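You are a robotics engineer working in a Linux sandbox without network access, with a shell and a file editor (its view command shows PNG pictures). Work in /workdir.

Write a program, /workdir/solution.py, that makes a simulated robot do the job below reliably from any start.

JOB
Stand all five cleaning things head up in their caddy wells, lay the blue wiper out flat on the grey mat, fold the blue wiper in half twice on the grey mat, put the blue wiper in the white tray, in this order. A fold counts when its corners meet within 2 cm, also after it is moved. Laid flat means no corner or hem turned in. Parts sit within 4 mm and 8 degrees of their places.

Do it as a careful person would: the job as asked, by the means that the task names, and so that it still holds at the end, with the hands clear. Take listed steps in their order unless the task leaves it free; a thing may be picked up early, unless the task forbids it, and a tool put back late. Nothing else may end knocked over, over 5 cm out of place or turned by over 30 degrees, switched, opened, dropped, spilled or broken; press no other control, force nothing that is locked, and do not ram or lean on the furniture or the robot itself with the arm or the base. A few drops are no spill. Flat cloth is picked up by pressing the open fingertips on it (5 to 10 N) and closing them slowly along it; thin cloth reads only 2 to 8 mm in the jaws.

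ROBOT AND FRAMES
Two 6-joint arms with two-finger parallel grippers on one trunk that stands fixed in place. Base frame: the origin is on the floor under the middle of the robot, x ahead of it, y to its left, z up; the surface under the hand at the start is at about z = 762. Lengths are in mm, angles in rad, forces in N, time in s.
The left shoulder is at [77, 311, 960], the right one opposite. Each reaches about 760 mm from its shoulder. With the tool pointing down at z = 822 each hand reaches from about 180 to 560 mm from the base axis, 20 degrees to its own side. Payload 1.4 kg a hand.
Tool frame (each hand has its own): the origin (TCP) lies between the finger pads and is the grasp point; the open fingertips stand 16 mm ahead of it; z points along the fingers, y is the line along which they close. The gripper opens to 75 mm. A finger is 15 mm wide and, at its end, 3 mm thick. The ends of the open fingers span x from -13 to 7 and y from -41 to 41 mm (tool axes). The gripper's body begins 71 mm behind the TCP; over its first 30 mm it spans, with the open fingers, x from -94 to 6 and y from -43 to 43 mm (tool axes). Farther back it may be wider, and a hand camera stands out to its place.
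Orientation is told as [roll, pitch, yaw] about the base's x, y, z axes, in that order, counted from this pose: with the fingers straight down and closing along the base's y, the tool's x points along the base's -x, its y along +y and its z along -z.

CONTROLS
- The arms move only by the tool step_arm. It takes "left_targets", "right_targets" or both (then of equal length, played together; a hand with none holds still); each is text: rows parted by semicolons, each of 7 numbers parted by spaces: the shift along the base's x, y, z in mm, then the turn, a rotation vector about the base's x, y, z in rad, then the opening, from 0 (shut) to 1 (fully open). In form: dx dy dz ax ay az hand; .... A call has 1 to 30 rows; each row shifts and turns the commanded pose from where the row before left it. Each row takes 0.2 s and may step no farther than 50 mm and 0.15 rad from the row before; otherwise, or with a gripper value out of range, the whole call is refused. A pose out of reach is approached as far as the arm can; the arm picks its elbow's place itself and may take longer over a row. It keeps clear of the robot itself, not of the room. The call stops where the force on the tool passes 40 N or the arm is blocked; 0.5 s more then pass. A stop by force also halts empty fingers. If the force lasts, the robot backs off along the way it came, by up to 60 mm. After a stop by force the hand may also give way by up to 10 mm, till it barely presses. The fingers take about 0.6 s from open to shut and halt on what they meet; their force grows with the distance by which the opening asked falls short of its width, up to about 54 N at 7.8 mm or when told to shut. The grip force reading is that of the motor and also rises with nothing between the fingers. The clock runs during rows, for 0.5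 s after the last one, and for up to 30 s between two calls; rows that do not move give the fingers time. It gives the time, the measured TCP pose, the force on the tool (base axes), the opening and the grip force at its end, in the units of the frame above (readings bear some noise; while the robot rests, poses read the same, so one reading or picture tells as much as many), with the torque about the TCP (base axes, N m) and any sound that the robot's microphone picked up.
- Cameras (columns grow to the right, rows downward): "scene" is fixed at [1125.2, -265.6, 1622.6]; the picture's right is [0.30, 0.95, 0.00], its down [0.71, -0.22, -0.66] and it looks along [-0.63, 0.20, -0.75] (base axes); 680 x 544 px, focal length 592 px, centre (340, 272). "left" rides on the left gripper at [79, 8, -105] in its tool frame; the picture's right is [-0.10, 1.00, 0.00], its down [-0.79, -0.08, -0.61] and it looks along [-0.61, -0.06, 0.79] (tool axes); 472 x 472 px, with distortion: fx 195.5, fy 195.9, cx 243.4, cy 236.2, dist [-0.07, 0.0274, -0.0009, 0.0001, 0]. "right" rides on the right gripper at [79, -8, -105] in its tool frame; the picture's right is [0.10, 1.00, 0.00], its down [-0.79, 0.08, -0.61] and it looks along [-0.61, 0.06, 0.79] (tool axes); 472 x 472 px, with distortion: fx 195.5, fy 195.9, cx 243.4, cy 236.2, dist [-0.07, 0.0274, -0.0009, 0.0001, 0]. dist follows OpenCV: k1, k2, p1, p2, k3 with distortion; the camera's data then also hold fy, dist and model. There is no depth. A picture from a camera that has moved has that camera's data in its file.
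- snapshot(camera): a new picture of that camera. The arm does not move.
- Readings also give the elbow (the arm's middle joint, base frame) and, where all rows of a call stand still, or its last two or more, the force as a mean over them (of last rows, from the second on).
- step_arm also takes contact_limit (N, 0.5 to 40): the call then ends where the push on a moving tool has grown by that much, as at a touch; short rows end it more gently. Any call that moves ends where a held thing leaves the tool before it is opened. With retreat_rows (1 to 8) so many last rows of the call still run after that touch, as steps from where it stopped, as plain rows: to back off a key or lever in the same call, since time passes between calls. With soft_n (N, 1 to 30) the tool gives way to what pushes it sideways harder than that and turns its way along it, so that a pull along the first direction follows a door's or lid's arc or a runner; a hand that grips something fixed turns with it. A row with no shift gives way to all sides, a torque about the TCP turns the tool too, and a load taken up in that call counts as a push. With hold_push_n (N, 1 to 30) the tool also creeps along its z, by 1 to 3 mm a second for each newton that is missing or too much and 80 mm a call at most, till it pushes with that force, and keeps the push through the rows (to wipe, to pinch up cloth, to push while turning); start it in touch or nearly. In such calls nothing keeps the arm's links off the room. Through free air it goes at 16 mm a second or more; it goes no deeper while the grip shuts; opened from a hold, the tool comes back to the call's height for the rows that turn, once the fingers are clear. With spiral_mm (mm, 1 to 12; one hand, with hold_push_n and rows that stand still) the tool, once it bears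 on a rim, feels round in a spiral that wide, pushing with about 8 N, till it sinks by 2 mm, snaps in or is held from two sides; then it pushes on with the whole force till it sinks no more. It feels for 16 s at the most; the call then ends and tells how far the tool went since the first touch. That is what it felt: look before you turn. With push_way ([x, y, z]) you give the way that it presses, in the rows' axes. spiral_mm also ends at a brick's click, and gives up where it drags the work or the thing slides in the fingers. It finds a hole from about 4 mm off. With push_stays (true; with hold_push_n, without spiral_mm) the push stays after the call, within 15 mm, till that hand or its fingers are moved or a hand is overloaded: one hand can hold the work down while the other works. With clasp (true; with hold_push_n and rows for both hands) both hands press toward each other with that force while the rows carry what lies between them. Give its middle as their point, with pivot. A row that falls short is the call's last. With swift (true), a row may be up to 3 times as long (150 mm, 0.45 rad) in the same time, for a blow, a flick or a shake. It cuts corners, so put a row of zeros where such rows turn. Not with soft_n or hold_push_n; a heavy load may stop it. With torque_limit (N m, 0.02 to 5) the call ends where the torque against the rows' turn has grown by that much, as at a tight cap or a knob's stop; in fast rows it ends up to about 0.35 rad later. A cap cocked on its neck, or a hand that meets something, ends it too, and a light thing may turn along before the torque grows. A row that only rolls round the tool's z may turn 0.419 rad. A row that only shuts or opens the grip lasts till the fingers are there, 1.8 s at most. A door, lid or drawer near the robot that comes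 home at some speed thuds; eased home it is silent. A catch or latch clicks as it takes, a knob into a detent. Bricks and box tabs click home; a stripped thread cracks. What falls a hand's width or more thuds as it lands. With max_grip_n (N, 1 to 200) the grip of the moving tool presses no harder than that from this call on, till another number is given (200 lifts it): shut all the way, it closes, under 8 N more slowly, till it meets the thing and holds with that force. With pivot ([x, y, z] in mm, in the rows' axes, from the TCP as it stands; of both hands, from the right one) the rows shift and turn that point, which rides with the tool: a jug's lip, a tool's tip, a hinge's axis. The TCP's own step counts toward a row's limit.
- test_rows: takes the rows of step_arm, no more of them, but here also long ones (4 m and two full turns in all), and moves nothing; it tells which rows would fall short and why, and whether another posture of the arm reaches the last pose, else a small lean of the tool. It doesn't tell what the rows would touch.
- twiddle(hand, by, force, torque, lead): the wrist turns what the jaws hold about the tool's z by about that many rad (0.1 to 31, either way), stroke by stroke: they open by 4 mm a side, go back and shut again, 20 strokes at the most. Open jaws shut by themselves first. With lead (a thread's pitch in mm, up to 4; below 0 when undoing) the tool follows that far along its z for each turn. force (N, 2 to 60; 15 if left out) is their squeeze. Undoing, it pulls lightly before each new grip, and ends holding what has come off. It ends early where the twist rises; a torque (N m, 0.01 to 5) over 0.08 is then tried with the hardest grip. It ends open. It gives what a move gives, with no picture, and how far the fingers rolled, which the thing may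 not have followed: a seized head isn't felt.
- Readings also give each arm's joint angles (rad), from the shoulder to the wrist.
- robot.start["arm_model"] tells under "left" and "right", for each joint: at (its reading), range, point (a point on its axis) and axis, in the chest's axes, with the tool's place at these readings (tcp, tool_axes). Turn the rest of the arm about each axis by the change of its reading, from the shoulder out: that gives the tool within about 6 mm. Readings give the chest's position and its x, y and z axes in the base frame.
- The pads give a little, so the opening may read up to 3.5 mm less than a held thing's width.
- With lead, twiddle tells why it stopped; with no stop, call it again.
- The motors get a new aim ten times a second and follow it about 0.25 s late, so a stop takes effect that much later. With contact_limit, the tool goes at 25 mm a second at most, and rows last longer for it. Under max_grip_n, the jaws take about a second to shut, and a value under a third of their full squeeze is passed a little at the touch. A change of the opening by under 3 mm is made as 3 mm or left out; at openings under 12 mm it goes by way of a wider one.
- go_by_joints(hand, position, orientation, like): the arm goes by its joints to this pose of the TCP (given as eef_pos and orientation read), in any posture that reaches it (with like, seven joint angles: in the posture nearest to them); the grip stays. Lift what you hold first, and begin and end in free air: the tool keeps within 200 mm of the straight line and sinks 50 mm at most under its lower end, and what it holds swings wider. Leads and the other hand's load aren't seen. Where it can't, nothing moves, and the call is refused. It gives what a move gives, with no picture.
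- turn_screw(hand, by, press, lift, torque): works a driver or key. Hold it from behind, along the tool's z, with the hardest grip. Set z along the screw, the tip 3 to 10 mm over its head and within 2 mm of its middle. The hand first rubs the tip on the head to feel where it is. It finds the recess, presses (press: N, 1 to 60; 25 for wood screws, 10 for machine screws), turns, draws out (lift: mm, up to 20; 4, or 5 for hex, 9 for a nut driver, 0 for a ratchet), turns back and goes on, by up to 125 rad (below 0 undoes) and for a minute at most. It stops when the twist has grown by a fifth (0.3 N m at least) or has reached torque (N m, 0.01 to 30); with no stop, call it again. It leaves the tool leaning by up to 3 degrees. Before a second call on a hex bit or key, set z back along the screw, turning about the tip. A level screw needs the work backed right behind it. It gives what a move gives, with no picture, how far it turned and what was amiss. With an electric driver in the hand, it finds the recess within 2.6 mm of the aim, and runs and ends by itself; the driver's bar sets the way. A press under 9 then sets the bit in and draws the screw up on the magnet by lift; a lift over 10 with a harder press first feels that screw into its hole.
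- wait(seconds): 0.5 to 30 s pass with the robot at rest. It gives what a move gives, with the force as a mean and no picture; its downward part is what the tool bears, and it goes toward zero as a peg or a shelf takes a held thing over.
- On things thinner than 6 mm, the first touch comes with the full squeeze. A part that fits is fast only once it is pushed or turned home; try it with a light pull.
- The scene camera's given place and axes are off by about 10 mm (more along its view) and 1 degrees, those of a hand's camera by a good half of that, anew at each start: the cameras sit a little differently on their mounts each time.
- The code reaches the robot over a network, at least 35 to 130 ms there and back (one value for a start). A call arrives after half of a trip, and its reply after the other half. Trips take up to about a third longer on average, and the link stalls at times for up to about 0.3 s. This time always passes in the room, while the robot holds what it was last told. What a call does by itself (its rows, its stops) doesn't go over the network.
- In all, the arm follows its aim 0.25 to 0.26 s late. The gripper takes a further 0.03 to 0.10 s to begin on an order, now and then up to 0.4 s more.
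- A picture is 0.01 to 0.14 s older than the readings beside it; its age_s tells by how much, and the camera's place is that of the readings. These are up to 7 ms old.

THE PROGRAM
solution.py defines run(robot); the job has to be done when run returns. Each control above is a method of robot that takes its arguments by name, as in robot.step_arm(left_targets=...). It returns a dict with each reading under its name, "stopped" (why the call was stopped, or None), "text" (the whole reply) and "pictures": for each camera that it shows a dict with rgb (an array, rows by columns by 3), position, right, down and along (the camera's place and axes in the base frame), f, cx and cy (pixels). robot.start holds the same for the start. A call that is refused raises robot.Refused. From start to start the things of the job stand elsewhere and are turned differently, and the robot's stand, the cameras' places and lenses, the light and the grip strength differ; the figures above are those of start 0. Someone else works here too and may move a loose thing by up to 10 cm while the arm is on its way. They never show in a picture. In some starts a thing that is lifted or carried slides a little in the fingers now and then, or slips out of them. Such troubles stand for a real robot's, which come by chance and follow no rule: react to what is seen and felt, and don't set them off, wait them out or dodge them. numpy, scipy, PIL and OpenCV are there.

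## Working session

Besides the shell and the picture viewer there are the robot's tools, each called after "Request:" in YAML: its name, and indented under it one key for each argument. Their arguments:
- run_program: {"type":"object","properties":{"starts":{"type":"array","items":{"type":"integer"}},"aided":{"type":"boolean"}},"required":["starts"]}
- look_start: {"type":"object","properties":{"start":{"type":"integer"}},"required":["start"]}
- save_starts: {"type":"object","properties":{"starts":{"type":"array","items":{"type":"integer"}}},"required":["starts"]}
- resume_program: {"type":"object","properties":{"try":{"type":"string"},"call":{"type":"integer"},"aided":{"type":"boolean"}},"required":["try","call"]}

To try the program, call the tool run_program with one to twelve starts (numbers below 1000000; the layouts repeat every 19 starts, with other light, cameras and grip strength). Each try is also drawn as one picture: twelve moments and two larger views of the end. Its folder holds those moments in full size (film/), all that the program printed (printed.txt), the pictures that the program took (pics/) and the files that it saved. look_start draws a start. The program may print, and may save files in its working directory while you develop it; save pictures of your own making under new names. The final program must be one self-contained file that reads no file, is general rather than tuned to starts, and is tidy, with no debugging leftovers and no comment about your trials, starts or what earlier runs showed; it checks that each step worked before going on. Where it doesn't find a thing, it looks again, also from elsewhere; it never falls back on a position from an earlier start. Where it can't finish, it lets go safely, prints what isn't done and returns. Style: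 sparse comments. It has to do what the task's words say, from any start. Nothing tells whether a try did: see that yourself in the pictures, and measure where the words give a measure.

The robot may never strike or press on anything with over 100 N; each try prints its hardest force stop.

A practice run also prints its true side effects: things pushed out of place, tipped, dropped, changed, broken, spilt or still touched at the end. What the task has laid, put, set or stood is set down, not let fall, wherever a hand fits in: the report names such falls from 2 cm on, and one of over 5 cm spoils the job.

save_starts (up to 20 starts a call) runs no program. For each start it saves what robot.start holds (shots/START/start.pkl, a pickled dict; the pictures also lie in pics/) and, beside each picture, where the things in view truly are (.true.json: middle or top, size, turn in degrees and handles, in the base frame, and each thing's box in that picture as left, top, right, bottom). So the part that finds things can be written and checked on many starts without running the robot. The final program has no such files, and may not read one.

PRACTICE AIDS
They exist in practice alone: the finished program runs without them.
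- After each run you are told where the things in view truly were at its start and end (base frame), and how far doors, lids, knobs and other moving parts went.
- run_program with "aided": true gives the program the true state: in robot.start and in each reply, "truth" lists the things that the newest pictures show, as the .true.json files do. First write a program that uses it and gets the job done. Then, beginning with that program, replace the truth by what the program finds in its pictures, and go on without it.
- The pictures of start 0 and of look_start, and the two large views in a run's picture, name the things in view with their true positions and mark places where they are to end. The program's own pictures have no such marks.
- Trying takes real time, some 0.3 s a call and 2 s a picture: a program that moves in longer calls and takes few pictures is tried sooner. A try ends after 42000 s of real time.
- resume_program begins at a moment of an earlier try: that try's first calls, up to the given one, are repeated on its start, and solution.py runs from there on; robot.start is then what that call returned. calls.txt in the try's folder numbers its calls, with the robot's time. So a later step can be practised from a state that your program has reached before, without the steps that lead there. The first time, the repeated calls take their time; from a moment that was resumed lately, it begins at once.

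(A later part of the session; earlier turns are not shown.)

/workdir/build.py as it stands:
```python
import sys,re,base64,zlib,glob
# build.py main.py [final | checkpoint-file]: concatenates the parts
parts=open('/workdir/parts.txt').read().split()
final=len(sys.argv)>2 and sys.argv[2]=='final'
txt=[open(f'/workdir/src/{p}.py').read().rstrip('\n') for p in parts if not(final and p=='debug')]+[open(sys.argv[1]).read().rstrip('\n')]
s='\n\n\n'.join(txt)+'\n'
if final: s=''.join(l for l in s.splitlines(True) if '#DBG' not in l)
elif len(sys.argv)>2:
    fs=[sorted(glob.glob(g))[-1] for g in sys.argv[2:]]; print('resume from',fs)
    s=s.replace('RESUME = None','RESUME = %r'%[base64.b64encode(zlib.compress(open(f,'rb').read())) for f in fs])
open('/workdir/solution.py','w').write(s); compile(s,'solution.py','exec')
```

```bash
cd /workdir; cat src/cloth.py
```

```text
SIDE = 294.0
# The fingertips close along `out`; with a share of 1 only the finger on that side travels.
Pinch = namedtuple("Pinch", "point out width share force tilt", defaults=(0.0, 8.5, 0.0))


def upright(yaw):
    return tool_pose((0, 0, 0), yaw)


def yaw_of(T):
    return bearing(level(T[:3, 1])) - np.pi / 2


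class Wiper:
    """Spreads, folds and puts away the blue wiper."""

    def __init__(self, rig):
        self.rig, self.left, self.right = rig, rig.left, rig.right
        self.mat = rig.mat.pose[:3, 3]
        self.sideways = {arm: -arm.sign * np.pi / 2 for arm in (self.right, self.left)}
        self.sheet, self.holds, self.doubled = None, {}, False
        self.random, self.doubt = np.random.default_rng(0), 0

    def survey(self, z=MAT_TOP):
        self.rig.park()
        STATE["tag"] = "survey"  #DBG
        self.sheet = Sheet(self.rig.look("scene"), [body for name, body in self.rig.solids.items() if name != "tray"], z)
        report(self)  #DBG
        return self.sheet

    def stances(self, arm, pinch, facing):
        """Ways for this hand to make the pinch, best first: cost and the poses above, at and after it."""
        found = []
        yaws = bearing(pinch.out) + vec(-1, 1) * np.pi / 2
        for yaw in yaws if facing is None else yaws[np.cos(yaws - facing) > 0]:
            for lean in (0, 0.1, -0.1, 0.2, -0.2, 0.3, -0.3, 0.4, -0.4, 0.5, 0.6, 0.7):
                T = at_tip(pinch.point, rot(pinch.tilt * np.cross(Z, pinch.out)) @ tool_pose((0, 0, 0), yaw, lean, yaw)[:3, :3])
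                poses = np.array([shifted(T, 65 * Z), T, shifted(T, -pinch.out * pinch.share * pinch.width / 2)])
                if arm.reaches(poses, 0.08).all() and arm.reaches(arm.pushing(T, -pinch.force * Z), 0) and room(arm.balls(poses, pinch.width), self.rig.solids.values()).min() > 8:
                    found.append((abs(lean) + 0.1 * abs(arm.joints_for(T)[5]), poses))
        return sorted(found, key=lambda stance: stance[0])

    def choose(self, pinches, yaws=None):
        options = [[(cost, arm, poses) for cost, poses in self.stances(arm, pinch, (yaws or {}).get(arm))] for arm, pinch in pinches.items()]
        holding = [arm.balls([arm.aim]) for arm in self.holds if arm not in pinches]
        for choice in sorted(itertools.product(*options), key=lambda choice: sum(option[0] for option in choice)):
            balls = [arm.balls(poses, 45) for _, arm, poses in choice] + holding
            if len(balls) == 1 or apart(*balls).min() > 15:
                return {arm: poses for _, arm, poses in choice}
        return None

    def approach(self, aim, arms, yaws):
        """Brings the hands over the places that aim(sheet) names, and corrects these by a look from there."""
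        rig, wanted = self.rig, lambda: {arm: pinch for arm, pinch in aim(self.sheet).items() if arm in arms}
        for arm in rig.arms.values():
            if arm not in arms and arm not in self.holds:
                rig.park(arm)
        pinches = wanted()
        poses = self.choose(pinches, yaws)
        for _ in range(3):
            if not poses:
                raise Trouble("the hands can't get at the blue wiper")
            for arm, pinch in pinches.items():
                rig.travel(arm, poses[arm][0], pinch.width / 75)
            STATE["tag"] = "hover"  #DBG
            for arm, pinch in pinches.items():
                self.sheet.refine(rig.learn(arm), pinch.point)
            planned, pinches = pinches, wanted()
            log("refined", [pinches[arm].point - planned[arm].point for arm in pinches])  #DBG
            poses = self.choose(pinches, {arm: yaw_of(poses[arm][1]) for arm in poses})
            if poses and all(norm(pinches[arm].point - planned[arm].point) < 25 for arm in pinches):
                return pinches, poses
        raise Trouble("the blue wiper isn't where it was seen")

    def take(self, aim, yaws=None):
        arms = list(aim(self.sheet))
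        for harder in range(3):
            pinches, poses = self.approach(aim, arms, yaws)
            self.pinch({arm: pinch._replace(force=pinch.force + harder) for arm, pinch in pinches.items()}, poses)
            arms = [arm for arm in arms if arm.gap < 0.5]
            if not arms:
                return
            for arm in arms:
                del self.holds[arm]
        raise Trouble("the fingers don't get hold of the blue wiper")

    def lower(self, goals, height=12):
        """Comes down to just over the poses; gives how far each hand has to aim aside to get there."""
        above = {arm: shifted(goal, height * Z) for arm, goal in goals.items()}
        self.rig.move(above, 20)
        self.rig.settle(above, 2.0, 2)
        return {arm: level(tip_of(arm.aim) - tip_of(above[arm])) for arm in goals}

    def pinch(self, pinches, poses):
        rig, lags = self.rig, self.lower({arm: poses[arm][1] for arm in poses})
        count = max(7, round(max(pinch.width for pinch in pinches.values()) / 7.5))
        pushes = {arm: [shifted(arm.pushing(T, -pinch.force * Z), lags[arm]) for T in [poses[arm][1], *between(*poses[arm][1:], count)]]
                  for arm, pinch in pinches.items()}
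        self.holds.update({arm: (pinches[arm], poses[arm][2]) for arm in poses})
        rig.move({arm: [shifted(poses[arm][1], lags[arm]), pushes[arm][0]] for arm in poses}, 8)
        STATE["tag"] = "pressed"; [(rig.look(arm.side), log("pressed", arm.side, arm.tip - pinches[arm].point, arm.force)) for arm in poses]  #DBG
        for rows in (count, 4, 2):
            closing = {arm: np.linspace(arm.opening, 0, rows + 1)[1:] for arm in poses}
            if rig.play({arm: path[-rows:] for arm, path in pushes.items()}, closing):
                break
        rig.grip({arm: 0.0 for arm in poses})
        rig.move({arm: shifted(poses[arm][2], 25 * Z) for arm in poses}, 12)
        STATE["tag"] = "lifted"; [(rig.look(arm.side), log("lifted", arm.side, "GAP", arm.gap)) for arm in poses]  #DBG

    def check_holds(self):
        if any(arm.gap < 0.5 for arm in self.holds):
            raise Trouble("the fingers don't hold the blue wiper")

    def route(self, goals, speed=20, square=False, starts=None):
        return {arm: leaned(arm, path, square) for arm, path in self.rig.plan(goals, speed, starts).items()}

    def carry(self, goals, speed=20, square=False):
        paths = self.route(goals, speed, square)
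        if not self.rig.allows(paths, -4):
            raise Trouble("there is no room to carry the blue wiper")
        for _ in range(3):
            finished = self.rig.play(paths)
            self.check_holds()
            if finished:
                return
            if max(norm(arm.force) for arm in paths) > 25:
                break
            done = sum(np.linalg.norm(tip_of(path) - arm.tip, axis=1) for arm, path in paths.items()).argmin()
            paths = {arm: path[done:] for arm, path in paths.items()}
        raise Trouble("the arms were stopped with the blue wiper")

    def first_allowed(self, options, square=False, margin=10):
        """The first of these lists of poses that the arms can follow."""
        for goals in options:
            if self.rig.allows(self.route(goals, 45, square, {arm: poses[0] for arm, poses in goals.items()}), margin):
                return goals
        raise Trouble("there is no room to lay the blue wiper down")

    def unpinch(self, *arms):
        """Opens the fingers along the surface, which draws the pleat between them flat again."""
        rig, paths, openings = self.rig, {}, {}
        for arm in arms or self.holds:
            pinch, taken = self.holds[arm]
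            out = unit(level(arm.aim[:3, :3] @ taken[:3, :3].T @ pinch.out))
            down = shifted(arm.aim, (pinch.point[2] - tip_of(arm.aim)[2]) * Z)
            paths[arm] = [arm.pushing(shifted(down, out * pinch.share * pinch.width * k / 16), -4 * Z) for k in (0, 0, *range(9))]
            openings[arm] = np.r_[0, 0, np.linspace(0, pinch.width / 75, 9)]
        rig.play(paths, openings)
        STATE["tag"] = "opened"; [rig.look(arm.side) for arm in paths]  #DBG
        self.withdraw(*paths)

    def withdraw(self, *arms):
        openings = {arm: np.maximum(arm.opening, (0, 0, 0.3, 0.6)) for arm in arms}
        self.rig.play({arm: leaned(arm, between(arm.aim, shifted(arm.aim, 60 * Z), 4)) for arm in arms}, openings)
        for arm in arms:
            del self.holds[arm]

    def let_go(self):
        """Leaves the wiper to one hand, which lays it down over the mat."""
        rig, arms = self.rig, sorted(self.holds, key=lambda arm: (arm.gap > 0.5, -arm.sign))
        for arm in arms:
            if arm is arms[-1] and arm.gap > 0.5 and arm.tip[2] > MAT_TOP + 40:
                spots = (vec(0, -30, max(arm.tip[2] - MAT_TOP, 200)), vec(-20, 60, 60), vec(-30, 130, 12))
                rig.play(self.route({arm: [at_tip(self.place() + spot * vec(1, arm.sign, 1), upright(0)) for spot in spots]}, 25))
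            rig.grip({arm: 0.5}, 3)
            rig.play(self.route({arm: shifted(arm.aim, vec(0, 30 * arm.sign, 50))}, 15))
            del self.holds[arm]
            rig.park(arm)

    def tighten(self, square, slack=14):
        """Moves the hands apart until the cloth between them is taut; gives their distance."""
        for _ in range(14):
            way = unit(level(self.left.tip - self.right.tip))
            self.carry({arm: shifted(arm.aim, way * arm.sign * 8) for arm in self.holds}, square=square)
            span = norm(self.left.tip - self.right.tip)
            if norm(tip_of(self.left.aim) - tip_of(self.right.aim)) - span > slack:
                break
        log("span %.0f" % span, self.left.force, self.right.force)  #DBG
        return span

    @staticmethod
    def along_edge(sheet, corner, turn):
        """A pinch on the edge, a little way counter-clockwise from a corner."""
        along = unit(sheet.ring[(corner.index + 45) % len(sheet.ring)] - corner.point)
        inward = np.cross(Z, along)
        return Pinch(sheet.edge_point(corner.point + 75 * along, -inward) + (16 + 18 * abs(turn)) * inward, rot(turn * Z) @ -along, 54)

    def hang_up(self, top):
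        """Lifts the wiper high with the right hand, by its edge, so that no corner is crushed."""
        arm = self.right
        tips = sorted(self.sheet.corners, key=lambda corner: 25 * corner.angle - corner.point[1] + self.random.normal(0, self.doubt))
        for tip, turn in itertools.product(tips, (0, -0.2, 0.2, -0.4, 0.4, -0.6, -0.8)):
            # The broad sides of the fingers face away from the heap, or they would clamp its folds.
            yaws = {arm: bearing(np.cross(Z, self.along_edge(self.sheet, tip, turn).out))}
            if all(self.choose({arm: self.along_edge(self.sheet, tip, turn + more)}, yaws) for more in (-0.12, 0.12)):
                break
        judge(self, "drag%.1f" % turn, tip.point)  #DBG
        self.take(lambda sheet: {arm: self.along_edge(sheet, sheet.corner_near(tip.point), turn)}, yaws)
        halfway = at_tip((arm.tip + top) / 2 + 80 * Z, upright(wrap(yaw_of(arm.aim)) / 2))
        self.carry({arm: [shifted(arm.aim, 100 * Z), halfway, at_tip(top, upright(-0.5))]}, 30)

    def hanging(self, view, centre):
        """The hanging wiper's picture, cast on an upright plane through this point; and that plane's level axis."""
        across = unit(np.cross(centre - view.eye, Z))
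        heights, runs = np.arange(MAT_TOP + 40, self.right.tip[2] - 90, 2.0), np.arange(-130, 131, 2.0)
        grid = level(centre) + heights[:, None, None] * Z + runs[:, None] * across
        labels, count = ndimage.label(view.evidence(grid, "wiper")[0] > 0.5)
        if not count:
            raise Trouble("the hanging wiper isn't in sight")
        return grid[labels == 1 + np.bincount(labels.ravel())[1:].argmax()], across

    def lowest(self, views, guess):
        """Where the views' rays through the wiper's lowest point meet, and by how much they miss."""
        rays = []
        for view in views:
            points = self.hanging(view, guess)[0]
            rays.append(unit(points[points[:, 2] < points[:, 2].min() + 5].mean(0) - view.eye))
        asides = [np.eye(3) - np.outer(ray, ray) for ray in rays]
        tip = np.linalg.solve(sum(asides) + 0.003 * np.eye(3), sum(aside @ view.eye for aside, view in zip(asides, views)) + 0.003 * guess)
        return tip, max(norm(aside @ (tip - view.eye)) for aside, view in zip(asides, views))

    def section(self, views, point):
        """The middle, the length and the heading of the wiper's level section near this point."""
        axes, ends = [], []
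        for view in views:
            points, across = self.hanging(view, point)
            runs = (points[np.abs(points[:, 2] - point[2]) < 4] - point) @ across
            if not len(runs):
                raise Trouble("the hanging wiper isn't in sight")
            axes.append(across[:2])
            ends.append((runs.min(), runs.max()))
        middle = np.linalg.lstsq(np.r_[axes, 0.2 * np.eye(2)], np.r_[np.mean(ends, 1), 0, 0], rcond=None)[0]
        widths = np.ptp(ends, axis=1)
        chords = [(length, way) for length in range(50, 101, 10) for way in np.arange(-2.7, 0.4, 0.1)]
        length, way = min(chords, key=lambda chord: norm(np.hypot(chord[0] * (axes @ heading(chord[1])[:2]), 22) - widths) + abs(chord[0] - 75) / 5)
        log("NOTE section", widths.round(), middle.round(), length, round(way, 1))  #DBG
        return point + vec(*middle, 0), length, way

    def catch(self):
        """Takes the hanging wiper in the left hand, by its edge just above the lowest corner."""
        rig, arm, views, tip = self.rig, self.left, [], self.right.tip - 300 * Z
        facing = lambda point, way, back: at_tip(point - back * heading(way), tool_pose((0, 0, 0), way, 1.4, way)[:3, :3])
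        STATE["tag"] = "air"  #DBG
        for way in (-1.7, -0.5, -1.1):
            rig.travel(arm, facing(tip + 60 * Z, way, 125), 1.0)
            rig.wait(0.5)
            views.append(rig.look(arm.side))
            tip, miss = self.lowest(views, tip)
        rig.look("scene"); log("NOTE tip", (tip - self.right.tip).round(), "miss %.0f" % miss, (own_corners(rig) - tip).round().astype(int).tolist())  #DBG
        middle, length, way = self.section(views, tip + 48 * Z)
        edge = middle - (length / 2 - 20) * heading(way)
        way = np.clip(way, -1.7, -0.6)
        rig.travel(arm, facing(edge, way, 70))
        rig.settle({arm: facing(edge, way, 70)}, 3, 1)
        rig.move({arm: shifted(arm.aim, 70 * heading(way))}, 14)
        rig.look(arm.side)  #DBG
        rig.grip({arm: 0.0}, 6)
        rig.look(arm.side); log("NOTE caught", arm.gap, (own_corners(rig) - arm.tip).round().astype(int).tolist() if rig.look("scene") else "")  #DBG
        if arm.gap > 0.5:
            self.holds[arm] = None
        return arm in self.holds

    def lay(self, way, yaws, square, aside=(0, 0)):
        """Hangs the wiper taut between the hands and draws it down on the mat, going ahead (1) or back (-1)."""
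< truncated lines 265-302 >
...ef hems(self):
        """Pairs of corners that may be the ends of a clean hem, the likeliest first."""
        sheet, found = self.sheet, []
        for a, b in itertools.permutations(sheet.corners, 2):
            along, edge = b.point - a.point, sheet.stretch(a.index, b.index)
            bulge = np.cross(edge - a.point, unit(along))[:, 2]
            if 230 < norm(along) < SIDE + 30 and len(edge) * sheet.CELL < 1.5 * norm(along) and abs(unit(along)[1]) > 0.4:
                cost = (abs(norm(along) - SIDE) / 40 + np.abs(np.r_[bulge[:30], bulge[-30:]]).max() / 15 + np.ptp(bulge) / 70
                        + sum(max(0, abs(corner.angle - 1.55) - 0.15) for corner in (a, b)) * 2 + 0.1 * (along[1] < 0))
                if self.doubled:
                    # The crease lies nearest, and a true corner has trailed farthest.
                    cost += (sheet.ring[:, 0].max() - max(a.point[0], b.point[0])) / 40 + 0.8 * (along[0] > 30) + 3 * (along[1] < 0)
                found.append((cost, a.point, b.point))
        return sorted(found, key=lambda hem: hem[0])

    def on_mat(self, margin=0):
        return (np.abs(apply(inv(self.rig.mat.pose), self.sheet.ring)[:, :2]) < MAT_HALF - margin).all()

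    def nearer_first(self, point):
        return sorted(self.rig.arms.values(), key=lambda arm: -arm.sign * point[1])

    def examine(self, corners):
        """Improves the outline round these corners by a close look at each."""
        rig = self.rig
        for corner in sorted(corners, key=lambda corner: -corner[0]):
            arm = self.nearer_first(corner)[0]
            far = corner[0] > self.sheet.middle[0]
            goals = (leaned(arm, at_tip(corner + vec(-20 if far else 75, 0, z), upright(0)))[0] for z in (60, 100, 140))
            goal = next((goal for goal in goals if room(arm.balls([goal], 75), rig.solids.values()).min() > 12), None)
            if goal is not None:
                if apart(arm.balls([goal], 75), rig.other(arm).balls([rig.other(arm).aim])).min() < 60:
                    rig.park(rig.other(arm))
                rig.travel(arm, goal, 1.0)
                STATE["tag"] = "examine"  #DBG
                self.sheet.refine(rig.learn(arm), corner, 130)

    def stance(self, pinch, arms):
        return next(((arm, stances[0][1]) for arm in arms if (stances := self.stances(arm, pinch, None))), (None, None))

    def iron(self, corner, out, reach):
        """Pins the cloth with one finger, sweeps a turned-up corner outward with the other and presses it down."""
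        rig, width, tilt = self.rig, min(75, reach - 6), 0.15
        pinch = Pinch(corner - (reach - width / 2 - 9) * out, out, width, 1 + 18 / width, 4, -tilt)
        arm, poses = self.stance(pinch, self.nearer_first(corner))
        if not arm:
            return
        _, end, begin = poses
        rig.park(rig.other(arm))
        rig.travel(arm, leaned(arm, shifted(begin, 65 * Z))[0], 0.0)
        STATE["tag"] = "hover"; rig.look(arm.side)  #DBG
        lag = self.lower({arm: begin}, 25)[arm]
        swept = shifted(end, width / 2 * tilt * Z)
        flat = at_tip(tip_of(end), rot((tilt + 0.03) * np.cross(Z, out)) @ end[:3, :3])
        pushes = [arm.pushing(T, -pinch.force * Z) for T in [begin, begin, *between(begin, swept, 8), *between(swept, flat, 3), flat, flat]]
        path = np.array([shifted(T, lag) for T in [*between(shifted(begin, 25 * Z), begin, 3), *pushes]])
        rig.play({arm: leaned(arm, path, True, 0.02)}, {arm: np.r_[[0] * 4, np.linspace(0, 1, 9), [1] * 5] * width / 75})
        STATE["tag"] = "opened"; rig.look(arm.side); log("ironed", arm.tip - tip_of(flat), arm.force)  #DBG
        rig.play(self.route({arm: shifted(arm.aim, 65 * Z)}, 15))

    def flaws(self):
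        """How far the spread wiper is from flat: in size, along its hems, and at each corner as seen from two sides."""
        blunt = self.sheet.misfit(SIDE, SIDE)[2]
        self.examine(self.sheet.quad())
        size, stray, closer = self.sheet.misfit(SIDE, SIDE)
        log("NOTE flaws", round(size), round(stray), blunt.round(), closer.round(), "true", miss_of(self))  #DBG
        return size, stray, np.sort([blunt, closer], 0)

    def across(self, sheet, share):
        """Pinches on the left and right hems, this share of the way from the near corners to the far ones."""
        corners, pinches = sheet.quad(), {}
        for arm, near, far in ((self.right, *corners[:2]), (self.left, *corners[:1:-1])):
            along = unit(far - near)
            out = arm.sign * np.cross(Z, along)
            pinches[arm] = Pinch(sheet.edge_point(near + share * (far - near), out) - 12 * out, along, 42)
        return pinches

    def abreast(self, yaws, spots, span):
        """Poses with the hands to the left and right of these spots, leaning ahead as they near the mat."""
        tilts = [np.interp(spot[2] - MAT_TOP, (30, 120), (0.7, 0)) for spot in spots]
        return {arm: [at_tip(spot + arm.sign * span / 2 * Y, rot(-tilt * Y) @ tool_pose((0, 0, 0), yaw, 0.3 * (yaws is self.sideways), yaw)[:3, :3])
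                      for spot, tilt in zip(spots, tilts)] for arm, yaw in yaws.items()}

    def lay_doubled(self, yaws, drop, slanting):
        """Draws the hanging wiper taut and lays it down doubled along the line between the hands."""
        def lay(drag, end):
            steps = ((drop + drag, drop + 7), (drop + drag - 80, drop - 21), (drag - 35, 40), (drag - 70, 20), (0, 7))
            spots = np.array([end + vec(back, 0, z) for back, z in steps])
            if slanting:
                # A corner hangs beyond each hand: the left one is trailed out sideways, the right one is kept off the mat.
                spots += [(0, 20, 0), (0, 20, 0), (0, 20, 25), (0, -5, 15), (0, -40, 3)]
            paths = self.abreast(yaws, spots, span)
            paths[self.right] = [shifted(T, slanting * z * Z) for T, z in zip(paths[self.right], (0, 0, 25, 40, 52))]
            return {arm: [*path, shifted(path[-1], vec(0, 45 * arm.sign, 7))] for arm, path in paths.items()}

        span = self.tighten(False) + 5
        STATE["tag"] = "hang"; self.rig.look("scene")  #DBG
        end = vec(max(self.mat[0] - 170, 315), min(self.place()[1], self.mat[1] - np.clip(self.mat[1] / 2, -12, 42)), MAT_TOP)
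        shifts = itertools.product((110, 95, 80, 60), (0, 15, 30, 50), (0, 15, -10, 30, -30, 55, -55))
        paths = self.first_allowed((lay(drag, end + vec(dx, dy, 0)) for drag, dx, dy in shifts), False, 4)
        self.carry({arm: path[:-1] for arm, path in paths.items()}, 18)
        STATE["tag"] = "down"; self.rig.look("scene")  #DBG
        if slanting:
            self.rig.grip({self.right: 0.5}, 4)
        self.rig.play(self.route({arm: [arm.aim, path[-1]] for arm, path in paths.items()}, 8), {arm: max(0.2, arm.opening) for arm in paths})
        self.withdraw(*yaws)
        self.doubled = True

    def lay_ridge(self, share):
        self.take(lambda sheet: self.across(sheet, share), self.sideways)
        middle = level(self.left.tip + self.right.tip) / 2 + (MAT_TOP + share * SIDE + 10) * Z
        self.carry(self.abreast(self.sideways, [middle], norm(self.left.tip - self.right.tip)))
        self.lay_doubled(self.sideways, share * SIDE - 21, False)

    def lay_slanting(self):
        """Doubles the wiper along a line beside its diagonal, which leaves one whole hem bare."""
        rig, left, right = self.rig, self.left, self.right
        top, yaws = vec(440, -150, MAT_TOP + 480), {right: -1.2, left: -np.pi / 2}
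        self.hang_up(top)
        for spin in (-0.5, 0.5, -1.3, 1.3):
            self.carry({right: at_tip(top, upright(spin))}, 30)
            if self.catch():
                self.carry(self.abreast(yaws, [vec(440, self.mat[1] / 2 - 20, MAT_TOP + 290)], norm(left.tip - right.tip) - 20))
                return self.lay_doubled(yaws, 243, True)
            rig.play(self.route({left: shifted(left.aim, -110 * left.aim[:3, 2])}))
        raise Trouble("the left hand doesn't catch the blue wiper")

    def fold_over(self):
        """Scoops up both layers at one end of the strip and carries them over to the other end."""
        rig, arm, width = self.rig, self.right, 56

        def end_of(sheet, side):
            corners = sheet.quad()
            (near, far), out = corners[:1:-1] if side > 0 else corners[:2], side * unit(corners[2:].sum(0) - corners[:2].sum(0))
            return sheet.edge_point(far + 63 * unit(near - far), out), out

        def scoop(sheet, turn):
            edge, out = end_of(sheet, 1)
            return {arm: Pinch(edge - (width / 2 - 8) * rot(turn * Z) @ out, rot(turn * Z) @ out, width, 1, 10, 0.05)}

        def arc(tilt, R):
            (edge, out), (goal, _) = end_of(self.sheet, 1), end_of(self.sheet, -1)
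            span, way = norm(goal - edge) - 42, unit(goal - edge)
            steps = ((55, 50, 0), (90, 75, 0.1), (span / 2 + 25, 88, 0.5), (span - 50, 65, 0.9), (span - 20, 48, 1), (span, 30, 1))
            path = [at_tip(edge + run * way + z * Z, rot(share * tilt * np.cross(Z, way)) @ R) for run, z, share in steps]
            opened = shifted(path[-1], 25 * path[-1][:3, 1] * np.sign(path[-1][2, 1]))
            return [*path, opened, shifted(opened, -45 * opened[:3, 2])]

        turn = next((turn for turn in (0, 0.15) if len(self.stances(arm, scoop(self.sheet, turn)[arm], 0.0)) > 1), 0.3)
        self.take(lambda sheet: scoop(sheet, turn), {arm: 0.0})
        *path, opened, back = self.first_allowed({arm: arc(tilt, self.holds[arm][1][:3, :3])} for tilt in (1.15, 1.0, 0.85, 0.7, 0.5))[arm]
        self.carry({arm: path}, 15)
        STATE["tag"] = "sc down"; rig.look("scene"); rig.look(arm.side); log("NOTE", arm.side[0], "tilt %.2f" % np.arcsin(abs(arm.pose[2, 1])), arm.tip - tip_of(path[-1]))  #DBG
        rig.play({arm: leaned(arm, between(path[-1], opened, 5))}, {arm: np.linspace(0, 50 / 75, 6)[1:]})
        rig.play(self.route({arm: back}, 10))
        self.withdraw(arm)

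    def pat(self, point, out):
        """Presses a curled edge outward and down."""
        pinch = Pinch(point, np.cross(Z, out), 0, 0, 9)
        arm, poses = self.stance(pinch, self.nearer_first(point))
        if arm:
            self.rig.travel(arm, leaned(arm, shifted(poses[0], -25 * out))[0], 0.0)
            down = [shifted(poses[1], 28 * Z - 18 * out), shifted(poses[1], 13 * Z - 5 * out), shifted(poses[1], 4 * Z)]
            self.rig.play({arm: self.rig.plan({arm: down}, 10)[arm] + [arm.pushing(poses[1], (0, 0, -pinch.force))] * 7})
            self.rig.play(self.route({arm: poses[0]}, 12))

    def put_away(self):
        """Squeezes the stack of corners, which keeps them together, and trails the packet into the tray."""
        rig, arm, tray, depth = self.rig, self.right, self.rig.solids["tray"].pose, 30

        def squeeze(sheet):
            corner = sheet.quad()[1]
            out = unit(corner - sheet.middle)
            return {arm: Pinch(corner - depth * out, np.cross(Z, out), 75)}

        out = unit(self.sheet.quad()[1] - self.sheet.middle)
        self.take(squeeze, {arm: bearing(out)})
        start, floor = tip_of(self.holds[arm][1]), vec(*tray[:2, 3], TABLE + 4)
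        at = lambda point, way: at_tip(point, upright(bearing(way)))
        rise = [at(start + 70 * Z - 25 * out, out), at(start + 215 * Z - 110 * out, out)]
        ways = sorted((heading(bearing(tray[:3, 0]) + k * np.pi / 4) for k in (1, 3, 5, 7)), key=lambda way: -way @ out)
        steps = ((170, 215), (160, 170), (90, 100), (30, 35), (0, 6))
        near = unit(level(arm.chain.base - floor))
        self.carry(self.first_allowed(({arm: [arm.aim, *rise] + [at(floor + nearer * near + (SIDE / 8 ** 0.5 - depth - back) * way + z * Z, way) for back, z in steps]}
                                       for nearer in (0, 12, 24) for way in ways), False, 0), 18)
        STATE["tag"] = "down"; rig.look("scene"); rig.look(arm.side)  #DBG
        rig.grip({arm: 0.8}, 4)
        self.withdraw(arm)

    def lay_square(self, limit):
        """Lays the wiper out by its best hem, if there is one that the hands can get at."""
        log("NOTE hems", [round(float(h[0]), 1) for h in self.hems()[:3]])  #DBG
        yaws = {self.right: 0.0, self.left: 0.0}
        for cost, first, second in self.hems():
            if cost < limit and self.choose(self.at_hem(self.sheet, first, second), yaws):
                judge(self, "hem", first, second)  #DBG
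                self.take(lambda sheet: self.at_hem(sheet, first, second), yaws)
                self.doubled = False
                self.lay(np.sign(second[1] - first[1]), yaws, True)
                self.unpinch()
                return True
        return False

    def tidy(self):
        """Irons curled corners; tells whether the wiper then lies flat, and whether a corner stays turned in."""
        for last in (False, True):
            size, stray, (least, most) = self.flaws()
            if last or most.max() < 8:
                break
            for corner, blunt in zip(self.sheet.quad(), most):
                if blunt >= 8:
                    self.iron(corner, unit(corner - self.sheet.middle), np.clip(2 * blunt + 15, 52, 81))
            self.survey()
        turned = least.max() > 8 or most.max() > 15
        return size < 13 and stray < 9 and not turned and self.on_mat(), turned

    def turn_over(self):
        """Brings the underside up, so that what was tucked under can be ironed."""
        self.lay_ridge(0.69)
        self.survey()
        corners = self.sheet.quad()
        self.examine(corners[1:3])
        for k, blunt in zip((1, 2), self.sheet.misfit(SIDE, 0.69 * SIDE)[2][1:3]):
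            log("NOTE turned", k, round(blunt))  #DBG
            if blunt > 9:
                out = unit(unit(corners[k] - corners[k - 1]) + unit(corners[k] - corners[k + 1]))
                self.iron(corners[k], out, np.clip(2 * blunt + 15, 52, 81))
        self.survey()
        self.lay_square(6)

    def spread(self):
        lays = 0
        for _ in range(STATE.get("steps", 10)):
            try:
                sheet = self.survey()
                checkpoint(self.rig, "spread", doubled=self.doubled)  #DBG
                flat, turned = self.tidy() if max(sheet.misfit(SIDE, SIDE)[:2]) < 24 else (False, False)
                if flat:
                    return
                lays += 1
                if lays < 6 and turned and self.choose(self.across(self.sheet, 0.69), self.sideways):
                    self.turn_over()
                elif lays > 4 or sheet.area < (0.4 if self.doubled else 0.75) * SIDE ** 2 or not self.lay_square(2.6):
                    lays = 0
                    self.lay_slanting()
            except Trouble as trouble:
                log("TROUBLE", trouble, why())  #DBG
                self.doubled &= not self.holds
                self.let_go()
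            self.doubt = 40
        self.survey()
        raise Trouble("the blue wiper could not be laid flat")
```

```bash
cd /workdir; cat exp_w.py exp_t.py exp_lib.py b.sh
```

```text
def measure(w, tag, a, b, z):
    w.survey(MAT_TOP + z); pairs(w, tag); q = w.sheet.quad()
    log('NOTE sides', np.linalg.norm(q - np.roll(q, -1, 0), axis=1).round(), np.hstack(w.sheet.misfit(a, b)).round())
def snap(rig, tag, *cams):
    STATE['tag'] = tag
    for c in cams: rig.look(c)
def rel(w, tag):
    c = own_corners(w.rig)
    log('NOTE', tag, 'unseen' if c is None else (c - vec(*w.right.tip[:2], MAT_TOP)).round().astype(int).tolist())
def pointing(tip, way, lean, roll=-1):
    return at_tip(tip, tool_pose((0, 0, 0), way + roll * np.pi / 2, lean, way)[:3, :3])
def under(tip, way, lean, gap, roll=-1):
    T = pointing(tip, way, lean, roll); return shifted(T, -roll * gap / 2 * T[:3, 1])
def eased(self, pinches, poses):
    rig, lags = self.rig, self.lower({arm: poses[arm][1] for arm in poses})
    self.holds.update({arm: (pinches[arm], poses[arm][2]) for arm in poses})
    (arm, pinch), = pinches.items()
    at = lambda gap: shifted(poses[arm][1], lags[arm] - pinch.out * pinch.share * (pinch.width - gap) / 2)
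    push = lambda gap: arm.pushing(at(gap), -pinch.force * Z)
    rig.move({arm: [at(pinch.width), push(pinch.width)]}, 8); snap(rig, 'pressed', arm.side)
    gaps = np.linspace(pinch.width, pinch.width - GATHER, 5)[1:]
    rig.play({arm: [shifted(push(g), 0.2 * Z * (k % 2 - 1)) for k, g in enumerate(gaps)]}, {arm: gaps / 75}); snap(rig, 'tent', arm.side)
    rig.move({arm: shifted(at(gaps[-1]), EASE * Z)}, 10); snap(rig, 'eased', arm.side); log('NOTE eased', arm.tip - pinch.point, arm.force, arm.gap)
    gaps = np.linspace(gaps[-1], 0, 4)[1:]
    rig.play({arm: [shifted(at(g), (EASE + 0.2 * k + 0.2) * Z) for k, g in enumerate(gaps)]}, {arm: gaps / 75}); rig.grip({arm: 0.0})
    rig.move({arm: shifted(poses[arm][2], 25 * Z)}, 12); snap(rig, 'lifted', arm.side); log('lifted', arm.side, 'GAP', arm.gap)
GATHER, EASE = 20, 7
def tilted(tip, tilt, way=X, lean=0):
    return at_tip(tip, rot(tilt * way) @ tool_pose((0, 0, 0), bearing(way), lean, bearing(way))[:3, :3])
def fold_again(w):
    rig, L, R = w.rig, w.left, w.right
    q = w.sheet.quad(); ends = {L: (q[0] + q[3]) / 2, R: (q[1] + q[2]) / 2}; way = unit(ends[R] - ends[L]); along = np.cross(Z, way)
    def at_end(sheet, arm):
        out = -arm.sign * way
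        edge = min((sheet.edge_point(ends[arm] + aside * along, out) - ends[arm]) @ out for aside in (-27, 27))
        return {arm: Pinch(ends[arm] + (edge - (10 if arm is L else 14)) * out, along, WIDTH[arm.side], 0, 9)}
    first, second = (R, L) if RFIRST else (L, R)
    w.take(lambda sheet: at_end(sheet, first), {first: 0.0}); snap(rig, 'lifted', 'scene')
    w.carry({first: tilted(w.holds[first][0].point + 24 * Z + 4 * first.sign * along, -1.1 * first.sign, way, 0.1 * (first is L))}, 12); snap(rig, 'tilted', 'scene')
    w.take(lambda sheet: at_end(sheet, second), {second: 0.0})
    span = norm(L.tip - R.tip); middle = level(L.tip + R.tip) / 2 + MAT_TOP * Z
    def both(spot, tilt, way=X):
        return {L: tilted(spot - span / 2 * way, tilt - 1.05, way, 0.1), R: tilted(spot + span / 2 * way, tilt, way)}
    join = lambda poses: {arm: [p[arm] for p in poses] for arm in (L, R)}
    w.carry(join([both(middle + 50 * Z, 0.55 if RFIRST else 0.3, way), both(middle + 140 * Z, 0.5)]), 15)
    span = w.tighten(False, 7) + 2; snap(rig, 'hang', 'scene')
    end = vec(max(300, w.mat[0] - 175) + span / 2, -50, MAT_TOP); drop, drag = 127, 80
    steps = ((drop + drag - 10, drop + 12, 0.6), (drop + drag - 80, drop - 21, 0.6), (drag - 25, 40, 0.8), (drag - 55, 22, 1.0), (0, 12, 1.05))
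    path = [both(end + vec(0, back, z), tilt) for back, z, tilt in steps]
    w.carry(join(path[:1]), 18); w.carry(join(path[1:3]), 15); snap(rig, 'touch', 'scene'); w.carry(join(path[3:]), 15); snap(rig, 'down', 'scene')
    rig.play(w.route({L: [L.aim, shifted(L.aim, vec(-5, -25, 20))], R: [R.aim, shifted(R.aim, vec(10, -35, 8))]}, 8), {L: 0.25, R: 0.25})
    w.withdraw(L, R)
def main(rig):
    w = Wiper(rig); w.survey(MAT_TOP + 2); pairs(w, 'half')
    try: fold_again(w)
    except Trouble as t: log('TROUBLE', t, why()); return
    measure(w, 'quarter', SIDE / 2, SIDE / 2, 4); checkpoint(rig, 'quarter')
RFIRST, WIDTH = True, dict(left=48, right=50); Wiper.pinch = eased
def true_solids(rig):
    for t in rig.robot.start['truth']:
        n={'cleaning caddy':'caddy','white tray':'tray','cleaning gel bottle':'gel bottle'}.get(t['name'],t['name'])
        sh={**SHAPES,'caddy':CADDY,'tray':TRAY}.get(n)
        if n=='wiper tray': rig.solids['tray']=Body(TRAY,pose(fixed(rig,vec(*t['top'][:2],TABLE)),rot(np.radians(t['yaw'])*Z)))
        elif sh and n!='tray':
            R=rot(np.radians(t['yaw'])*Z)
            if t['tilt']>45: R=R@rot(np.pi/2*X)
            rig.solids[n]=Body(sh,pose(fixed(rig,np.array(t['centre']))-R[:,2]*t['size'][2]/2,R))
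def setup(robot):
    if RESUME:
        rig,STATE['more']=restore(robot)
        if 'tray' not in rig.solids: true_solids(rig)
        return rig
    rig=Rig(Spy(robot)); rig.find_mat(); true_solids(rig); STATE['more']={}
    rig.park(rig.left)
    for arm in (rig.right,rig.left):
        rig.calibrate(arm); e=arm.error
        log(arm.side,len(arm.sightings),len(arm.tips),np.degrees(e[:6]),e[6:9],np.degrees(e[9:12]),e[12:15],np.degrees(e[15:18]))
        rig.park(arm)
    checkpoint(rig,'cal')
    return rig
def run(robot):
    import traceback
    rig=setup(robot)
    try: main(rig)
    except Exception: log(traceback.format_exc()[-700:]); print('EXCEPTION')
    dump(rig)
#!/bin/bash
# b.sh "a.py b.py" [checkpoint glob]
cat /workdir/exp_lib.py $1 > /tmp/main.py; python3 /workdir/build.py /tmp/main.py "${@:2}"
```

```bash
cd /workdir; sed -n 262,304p src/cloth.py; cat src/rig.py
```

```text
    def lay(self, way, yaws, square, aside=(0, 0)):
        """Hangs the wiper taut between the hands and draws it down on the mat, going ahead (1) or back (-1)."""
        def poses(spots, span):
            splays = [np.interp(spot[2] - MAT_TOP, (40, 250), (0, 0.25)) for spot in spots]
            return {arm: [at_tip(spot + arm.sign * span / 2 * Y, rot(-arm.sign * splay * X) @ upright(yaws[arm])[:3, :3])
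                          for spot, splay in zip(spots, splays)] for arm in yaws}

        span, middle = norm(self.left.tip - self.right.tip), vec(400, self.mat[1] - 15, MAT_TOP)
        rises = (poses([middle + vec(dx, 0, z), middle + 320 * Z], span) for z in (200, 120) for dx in (0, 50, -50))
        rise = self.first_allowed(({arm: [arm.aim, shifted(arm.aim, 50 * Z), *path] for arm, path in rise.items()} for rise in rises), square, 0)
        self.carry(rise, 25, square)
        span = self.tighten(square)
        STATE["tag"] = "hang"; self.rig.look("scene")  #DBG
        shifts = ((0, 0), (15, 0), (-15, 0), (0, -15), (30, 0), (-30, 0), (-15, -25), (15, -25), (0, -50))
        steps = lambda drag: ((SIDE + drag, SIDE + 2), (SIDE + drag - 70, SIDE - 26), (drag - 10, 45), (drag - 45, 20), (0, 6))
        lays = self.first_allowed((poses([self.place(dx, dy) + vec(*aside, 0) + vec(way * (SIDE / 2 - 10 - back), 0, z) for back, z in steps(drag)], span)
                                   for drag in (100, 80, 60) for dx, dy in shifts), square, 5)
        self.carry(lays, 20, square)
        STATE["tag"] = "down"; self.rig.look("scene")  #DBG

    def place(self, dx=0, dy=0):
        """Where on the mat the wiper is to lie: within easy reach, and away from the caddy."""
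        caddy = self.rig.solids["caddy"]
        crowded = caddy.gap(self.mat + np.outer(np.linspace(-150, 150, 7), X) + vec(0, SIDE / 2, 10)).min() < 110
        return self.mat + vec(np.clip(430 - self.mat[0], -15, 15) + dx, (-28 if crowded else np.clip(-self.mat[1], -12, 12)) + dy, 0)

    def pair(self, first, second):
        """Pinches at two points that close along the line between them."""
        right, left = sorted((first, second), key=lambda point: point[1])
        share = np.clip((norm(left - right) - 165) / 45, 0, 1)
        return {self.right: Pinch(right, unit(right - left), 45, share), self.left: Pinch(left, unit(left - right), 45, share)}

    def at_hem(self, sheet, first, second):
        """Pinches on the edge between two corners, which follow each other counter-clockwise."""
        first, second = (sheet.corner_near(point).point for point in (first, second))
        along = unit(second - first)
        edges = [sheet.edge_point(point, np.cross(along, Z)) for point in (first + 31 * along, second - 31 * along)]
        return self.pair(*(edge + 11 * np.cross(Z, along) for edge in edges))

    def hems(self):
        """Pairs of corners that may be the ends of a clean hem, the likeliest first."""
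        sheet, found = self.sheet, []
class Trouble(Exception):
    """Something that the current step can't cope with."""


def between(A, B, count):
    twist = twist_between(A, B)
    return [nudged(A, twist * (k + 1) / count) for k in range(count)]


def steps_for(A, B, speed):
    twist = twist_between(A, B)
    return max(1, int(np.ceil(max(norm(twist[:3]) / speed, norm(twist[3:]) * 335 / speed))))


def find_square(view, colour, half, z):
    """Pose of the level rectangle of this colour that stands out best from the table, with its score."""
    cell, best = 6.0, (-1.0, None)
    ticks = np.arange(-150, 151) * cell
    for yaw in np.radians(np.arange(-45, 45, 5)):
        frame = pose((450, 0, z), rot(yaw * Z))
        points = apply(frame, np.stack(np.meshgrid(ticks, ticks, [0], indexing="ij"), -1)[:, :, 0])
        own, table = (view.evidence(points, name)[0] for name in (colour, "table"))
        inner, outer = (tuple(np.round(2 * (np.array(half)[::-1] + more) / cell).astype(int) | 1) for more in (-3, 20))
        total = lambda image, size: cv2.boxFilter(image, -1, size, normalize=False, borderType=cv2.BORDER_CONSTANT)
        ring = (total(table - own, outer) - total(table - own, inner)) / (np.prod(outer) - np.prod(inner))
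        score = (total(own - table, inner) / np.prod(inner) + ring) / 2
        at = np.unravel_index(score.argmax(), score.shape)
        if score[at] > best[0]:
            best = (float(score[at]), pose(points[at], frame[:3, :3]))
    return best


class Rig:
    """The robot: motion in true poses, and pictures with true camera poses."""

    def __init__(self, robot):
        self.robot = robot
        self.arms = {side: Arm(robot.start, side) for side in SIDES}
        self.left, self.right = self.arms["left"], self.arms["right"]
        self.gains = {camera: vec(1.06, 1, 1) for camera in ("scene", *SIDES)}
        self.scene_pose = self.mat = None
        self.solids = {}
        self.reply = robot.start

    def other(self, arm):
        return self.right if arm is self.left else self.left

    def note(self, reply):
        self.reply = reply
        for arm in self.arms.values():
            arm.take(reply)

    def wait(self, seconds):
        self.note(self.robot.wait(seconds=seconds))

    def play(self, paths, openings=None, **options):
        """Plays one row for each true pose; False if the robot stopped or fell short."""
        count = max(len(path) for path in paths.values())
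        commands, grips = {}, {}
        for arm, path in paths.items():
            path = np.array(list(path) + [path[-1]] * (count - len(path)))
            joints = arm.joints_for(path)
            if (arm.chain.margin(joints) < min(-0.03, arm.chain.margin(arm.joints) - 0.03)).any():
                raise Trouble(f"a move lies beyond the {arm.side} arm's reach")
            commands[arm] = arm.chain.forward(joints)
            grips[arm] = np.broadcast_to((openings or {}).get(arm, arm.opening), count)
        rows = {arm: [] for arm in paths}
        for k in range(count):
            before = {arm: commands[arm][k - 1] if k else arm.command for arm in paths}
            parts = max(steps_for(before[arm], commands[arm][k], 147 if options.get("swift") else 49) for arm in paths)
            for arm in paths:
                twist = twist_between(before[arm], commands[arm][k]) / parts
                twist[np.abs(twist) < vec(*[0.02] * 3, *[1e-4] * 3)] = 0
                rows[arm] += [np.r_[twist, grips[arm][k]]] * parts
        for first in range(0, len(rows[arm]), 30):
            batch = {arm: rows[arm][first:first + 30] for arm in paths}
            text = {arm.side + "_targets": ";".join(" ".join(f"{v:.5f}" for v in row) for row in batch[arm]) for arm in paths}
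            self.note(self.robot.step_arm(**text, **options))
            stopped = self.reply["stopped"] or any("out of reach" in key for key in self.reply)
            for arm in paths:
                arm.opening = batch[arm][-1][6]
                for row in batch[arm]:
                    arm.command = nudged(arm.command, row[:6])
                if stopped or "hold_push_n" in options or "soft_n" in options:
                    arm.command = arm.reading
                if stopped and np.ptp(grips[arm]):
                    arm.opening = min(1.0, arm.gap / 75)
            if stopped:
                log("stopped", self.reply["stopped"], [self.reply[key] for key in self.reply if "out of reach" in key])  #DBG
                return False
        return True

    def plan(self, goals, speed=40, starts=None):
        """Straight moves, together, through one pose or a list of poses for each arm."""
        stops = {arm: [starts[arm] if starts else arm.aim, *np.reshape(goal, (-1, 4, 4))] for arm, goal in goals.items()}
        paths = {arm: [] for arm in goals}
        for k in range(1, len(next(iter(stops.values())))):
            count = max(steps_for(way[k - 1], way[k], speed) for way in stops.values())
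            for arm, way in stops.items():
                paths[arm] += between(way[k - 1], way[k], count)
        return paths

    def move(self, goals, speed=40, openings=None, **options):
        return self.play(self.plan(goals, speed), openings, **options)

    def clearance(self, paths, gap=None, skip=()):
        """For each row, the least distance of the moving arms from the things, the trunk and each other."""
        solids = [body for name, body in self.solids.items() if name not in skip]
        balls = {arm: arm.balls(paths[arm], gap) if arm in paths else arm.balls([arm.aim]) for arm in self.arms.values()}
        return np.min([apart(*balls.values()) - 10] + [room(balls[arm], solids) for arm in paths], 0)

    def allows(self, paths, margin=6, **options):
        STATE["asked"] = (self, paths, options)  #DBG
        return all(arm.reaches(path, 0.02).all() for arm, path in paths.items()) and self.clearance(paths, **options).min() > margin

    def travel(self, arm, goal, opening=None):
        """Swings the arm to a pose, over or round what is in the way."""
        if arm.tip[2] < TABLE + 35:
            self.play({arm: leaned(arm, between(arm.aim, shifted(arm.aim, 60 * Z), 3))})
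        start, gap = arm.aim, max(arm.gap, 75 * (opening or 0))
        lowest = lambda path: np.min((lambda centres, radii: centres[..., 2] - radii)(*arm.balls(path, gap)), -1)
        floor = min(TABLE + 80, lowest([start, goal]).min() - 3)
        ends = self.clearance({arm: [start, goal]}, gap)
        if ends[1] < -4:
            raise Trouble(f"there is no room for the {arm.side} arm")
        raised = lambda T, z, aside=0: leaned(arm, shifted(T, vec(0, aside * arm.sign, max(0, z - T[2, 3]))))[0]
        ways = [[]] + [[raised(start, z, aside), raised(goal, z, aside)] for aside in (0, 70) for z in (860, 920, 980, 1040)]
        ways += [[raised(start, z), self.rest_pose(arm), raised(goal, z)] for z in (920, 1020)]
        for margin in (min(25, ends.min() - 3), min(8, ends.min() - 5)):
            for way in ways:
                stops = [start, *way, goal]
                path = np.concatenate([self.joint_path(arm, a, b) for a, b in zip(stops, stops[1:])])
                if self.allows({arm: path}, margin, gap=gap) and lowest(path).min() > floor:
                    if self.play({arm: path}, None if opening is None else {arm: opening}):
                        return
                    raise Trouble(f"the {arm.side} arm was stopped on its way")
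        raise Trouble(f"there is no free way for the {arm.side} arm")

    def settle(self, goals, within=1.2, tries=3):
        """Aims beyond the goals by what the joints' friction holds the tools back."""
        for _ in range(tries):
            misses = {arm: level(tip_of(goal) - arm.tip) for arm, goal in goals.items()}
            aims = {arm: [shifted(arm.aim, miss)] for arm, miss in misses.items() if within < norm(miss) < 15}
            if not aims:
                break
            self.play(aims)

    def joint_path(self, arm, start, goal, speed=42):
        first, last = arm.joints_for(np.array([start, goal]))
        rough = arm.tool_at(np.linspace(first, last, 7))
        count = max(steps_for(a, b, speed / 6) for a, b in zip(rough, rough[1:]))
        return arm.tool_at(np.linspace(first, last, count + 1)[1:])

    def grip(self, openings, rows=1, **options):
        still = {arm: [arm.aim] * rows for arm in openings}
        ramps = {arm: np.linspace(arm.opening, value, rows + 1)[1:] for arm, value in openings.items()}
        return self.play(still, ramps, **options)

    def look(self, camera, picture=None):
        picture = picture or self.robot.snapshot(camera=camera)["pictures"][camera]
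        view = View(picture, self.gains[camera])
        view.name = camera
        if camera in self.arms:
            arm = self.arms[camera]
            view.pose = arm.pose @ arm.true_mount()
            for way in (-1, 1):
                view.cover(apply(arm.pose, finger_corners(arm.gap, way)))
        elif self.scene_pose is not None:
            view.pose = self.scene_pose
        for arm in self.arms.values():
            if arm.side != camera and self.scene_pose is not None:
                view.cover_balls(*arm.balls(arm.pose))
        record(self, view, picture)  #DBG
        return view

    def balance(self, view):
        ticks = np.linspace(-0.9, 0.9, 25)
        points = apply(self.mat.pose, np.stack(np.meshgrid(*np.outer(MAT_HALF, ticks), [0]), -1).reshape(-1, 3))
        pixels = view.project(points)
        colours = view.sample(pixels[view.shows(pixels)])
        colours = colours[likeness(colours, "white") > 0.1]
        if len(colours) > 40:
            grey = np.median(colours, 0)
            self.gains[view.name] = self.gains[view.name] * (140 if view.name == "scene" else grey[1]) / grey

    def find_mat(self):
        """Finds the mat, which then is the landmark for all cameras."""
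        view = self.look("scene")
        score, place = find_square(view, "white", MAT_HALF, MAT_TOP)
        self.mat = Body(MAT, place, spread_of((15, 15, 0.01), (0.001, 0.001, 4)))
        self.balance(view)
        view = self.look("scene")
        view.spread = spread_of(10, 0.7)
        align([view], [self.mat], (14, 8, 4, 2, 2))
        self.mat.spread, self.scene_pose = None, view.pose
        return score > 0.3 and self.mat.share > 0.5

    def learn(self, arm):
        """Takes a picture with the hand's camera and improves the arm's model from the mat in it."""
        view = self.look(arm.side)
        self.register(arm, view)
        return view

    def register(self, arm, view):
        view.spread = arm.camera_spread(arm.joints)
        doubt = np.sqrt(np.diag(view.spread))
        reach = min(40, 3 + 2 * doubt[:3].max() + 450 * doubt[3:].max())
        told = view.pose
        if not arm.sightings:
            view.pose = shifted(told, self.mat.pose[:3, 3] - find_square(view, "white", MAT_HALF, MAT_TOP)[1][:3, 3])
        first = view.pose
        for wider in (1, 2.5):
            view.pose, view.spread = first, view.spread * wider ** 2
            align([view], [self.mat], [r for r in (40, 28, 18, 12, 8, 5) if r <= 1.4 * reach * wider] + [3, 2, 2])
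            if self.mat.share > 0.45:
                break
        view.spread = None
        log("register", arm.side, "reach %.0f found %.0f share %.2f" % (reach, self.mat.found, self.mat.share),  #DBG
            twist_between(told, view.pose) * vec(1, 1, 1, 57.3, 57.3, 57.3))  #DBG
        if self.mat.found < 50 or self.mat.share < 0.45:
            view.pose = told
            return False
        if not self.left.sightings + self.right.sightings:
            # The hand knows its place better than the scene camera knows the mat's.
            shift = (arm.reading - view.pose @ inv(arm.mount))[:3, 3] * vec(1, 1, 0)
            view.pose, self.mat.pose, self.scene_pose = (shifted(T, shift) for T in (view.pose, self.mat.pose, self.scene_pose))
        arm.add_sighting(view, arm.joints)
        arm.calibrate()
        return True

    def calibrate(self, arm):
        """Shows the mat to the hand's camera from several postures."""
        centre, side = self.mat.pose[:3, 3], arm.sign
        looks = [(-20, 20, 235, 0.0, 0.15, 0.0), (10, 110, 200, -0.9, 0.3, -0.6), (30, -40, 180, 0.7, 0.35, 0.0),
                 (110, 90, 190, -1.5, 0.55, 0.0), (-70, 120, 170, -0.5, 0.5, -1.6), (-60, 10, 240, 0.2, 0.55, 0.2),
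                 (-40, 170, 230, -1.3, 0.3, 1.0), (230, 30, 155, -0.3, 0.45, -0.3)]
        for x, y, z, yaw, lean, way in looks:
            place = centre + vec(x, y * side, z)
            place[0] = max(place[0], 350)
            for back in range(0, 300, 15):
                goal = tool_pose(place - back * unit((place - arm.chain.base) * vec(1, 1, 0)), yaw * side, lean, way * side)
                if arm.reaches(goal, 0.08):
                    self.play({arm: self.joint_path(arm, arm.aim, goal)}, {arm: 1.0})
                    self.wait(0.5)
                    view = self.look(arm.side)
                    if self.register(arm, view):
                        if len(arm.sightings) == 1:
                            self.balance(view)
                        arm.add_fingertips(view)
                    break
        if len(arm.sightings) < 3:
            raise Trouble(f"the {arm.side} hand's camera could not be calibrated on the mat")
        arm.calibrate()

    def rest_pose(self, arm):
        return tool_pose((270, 440 * arm.sign, 1010), 0.5 * arm.sign, 0.15, 0.6 * arm.sign)

    def park(self, *arms):
        for arm in arms or sorted(self.arms.values(), key=lambda arm: arm.tip[0]):
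            if norm(twist_between(arm.aim, self.rest_pose(arm))) > 5:
                self.travel(arm, self.rest_pose(arm))
```

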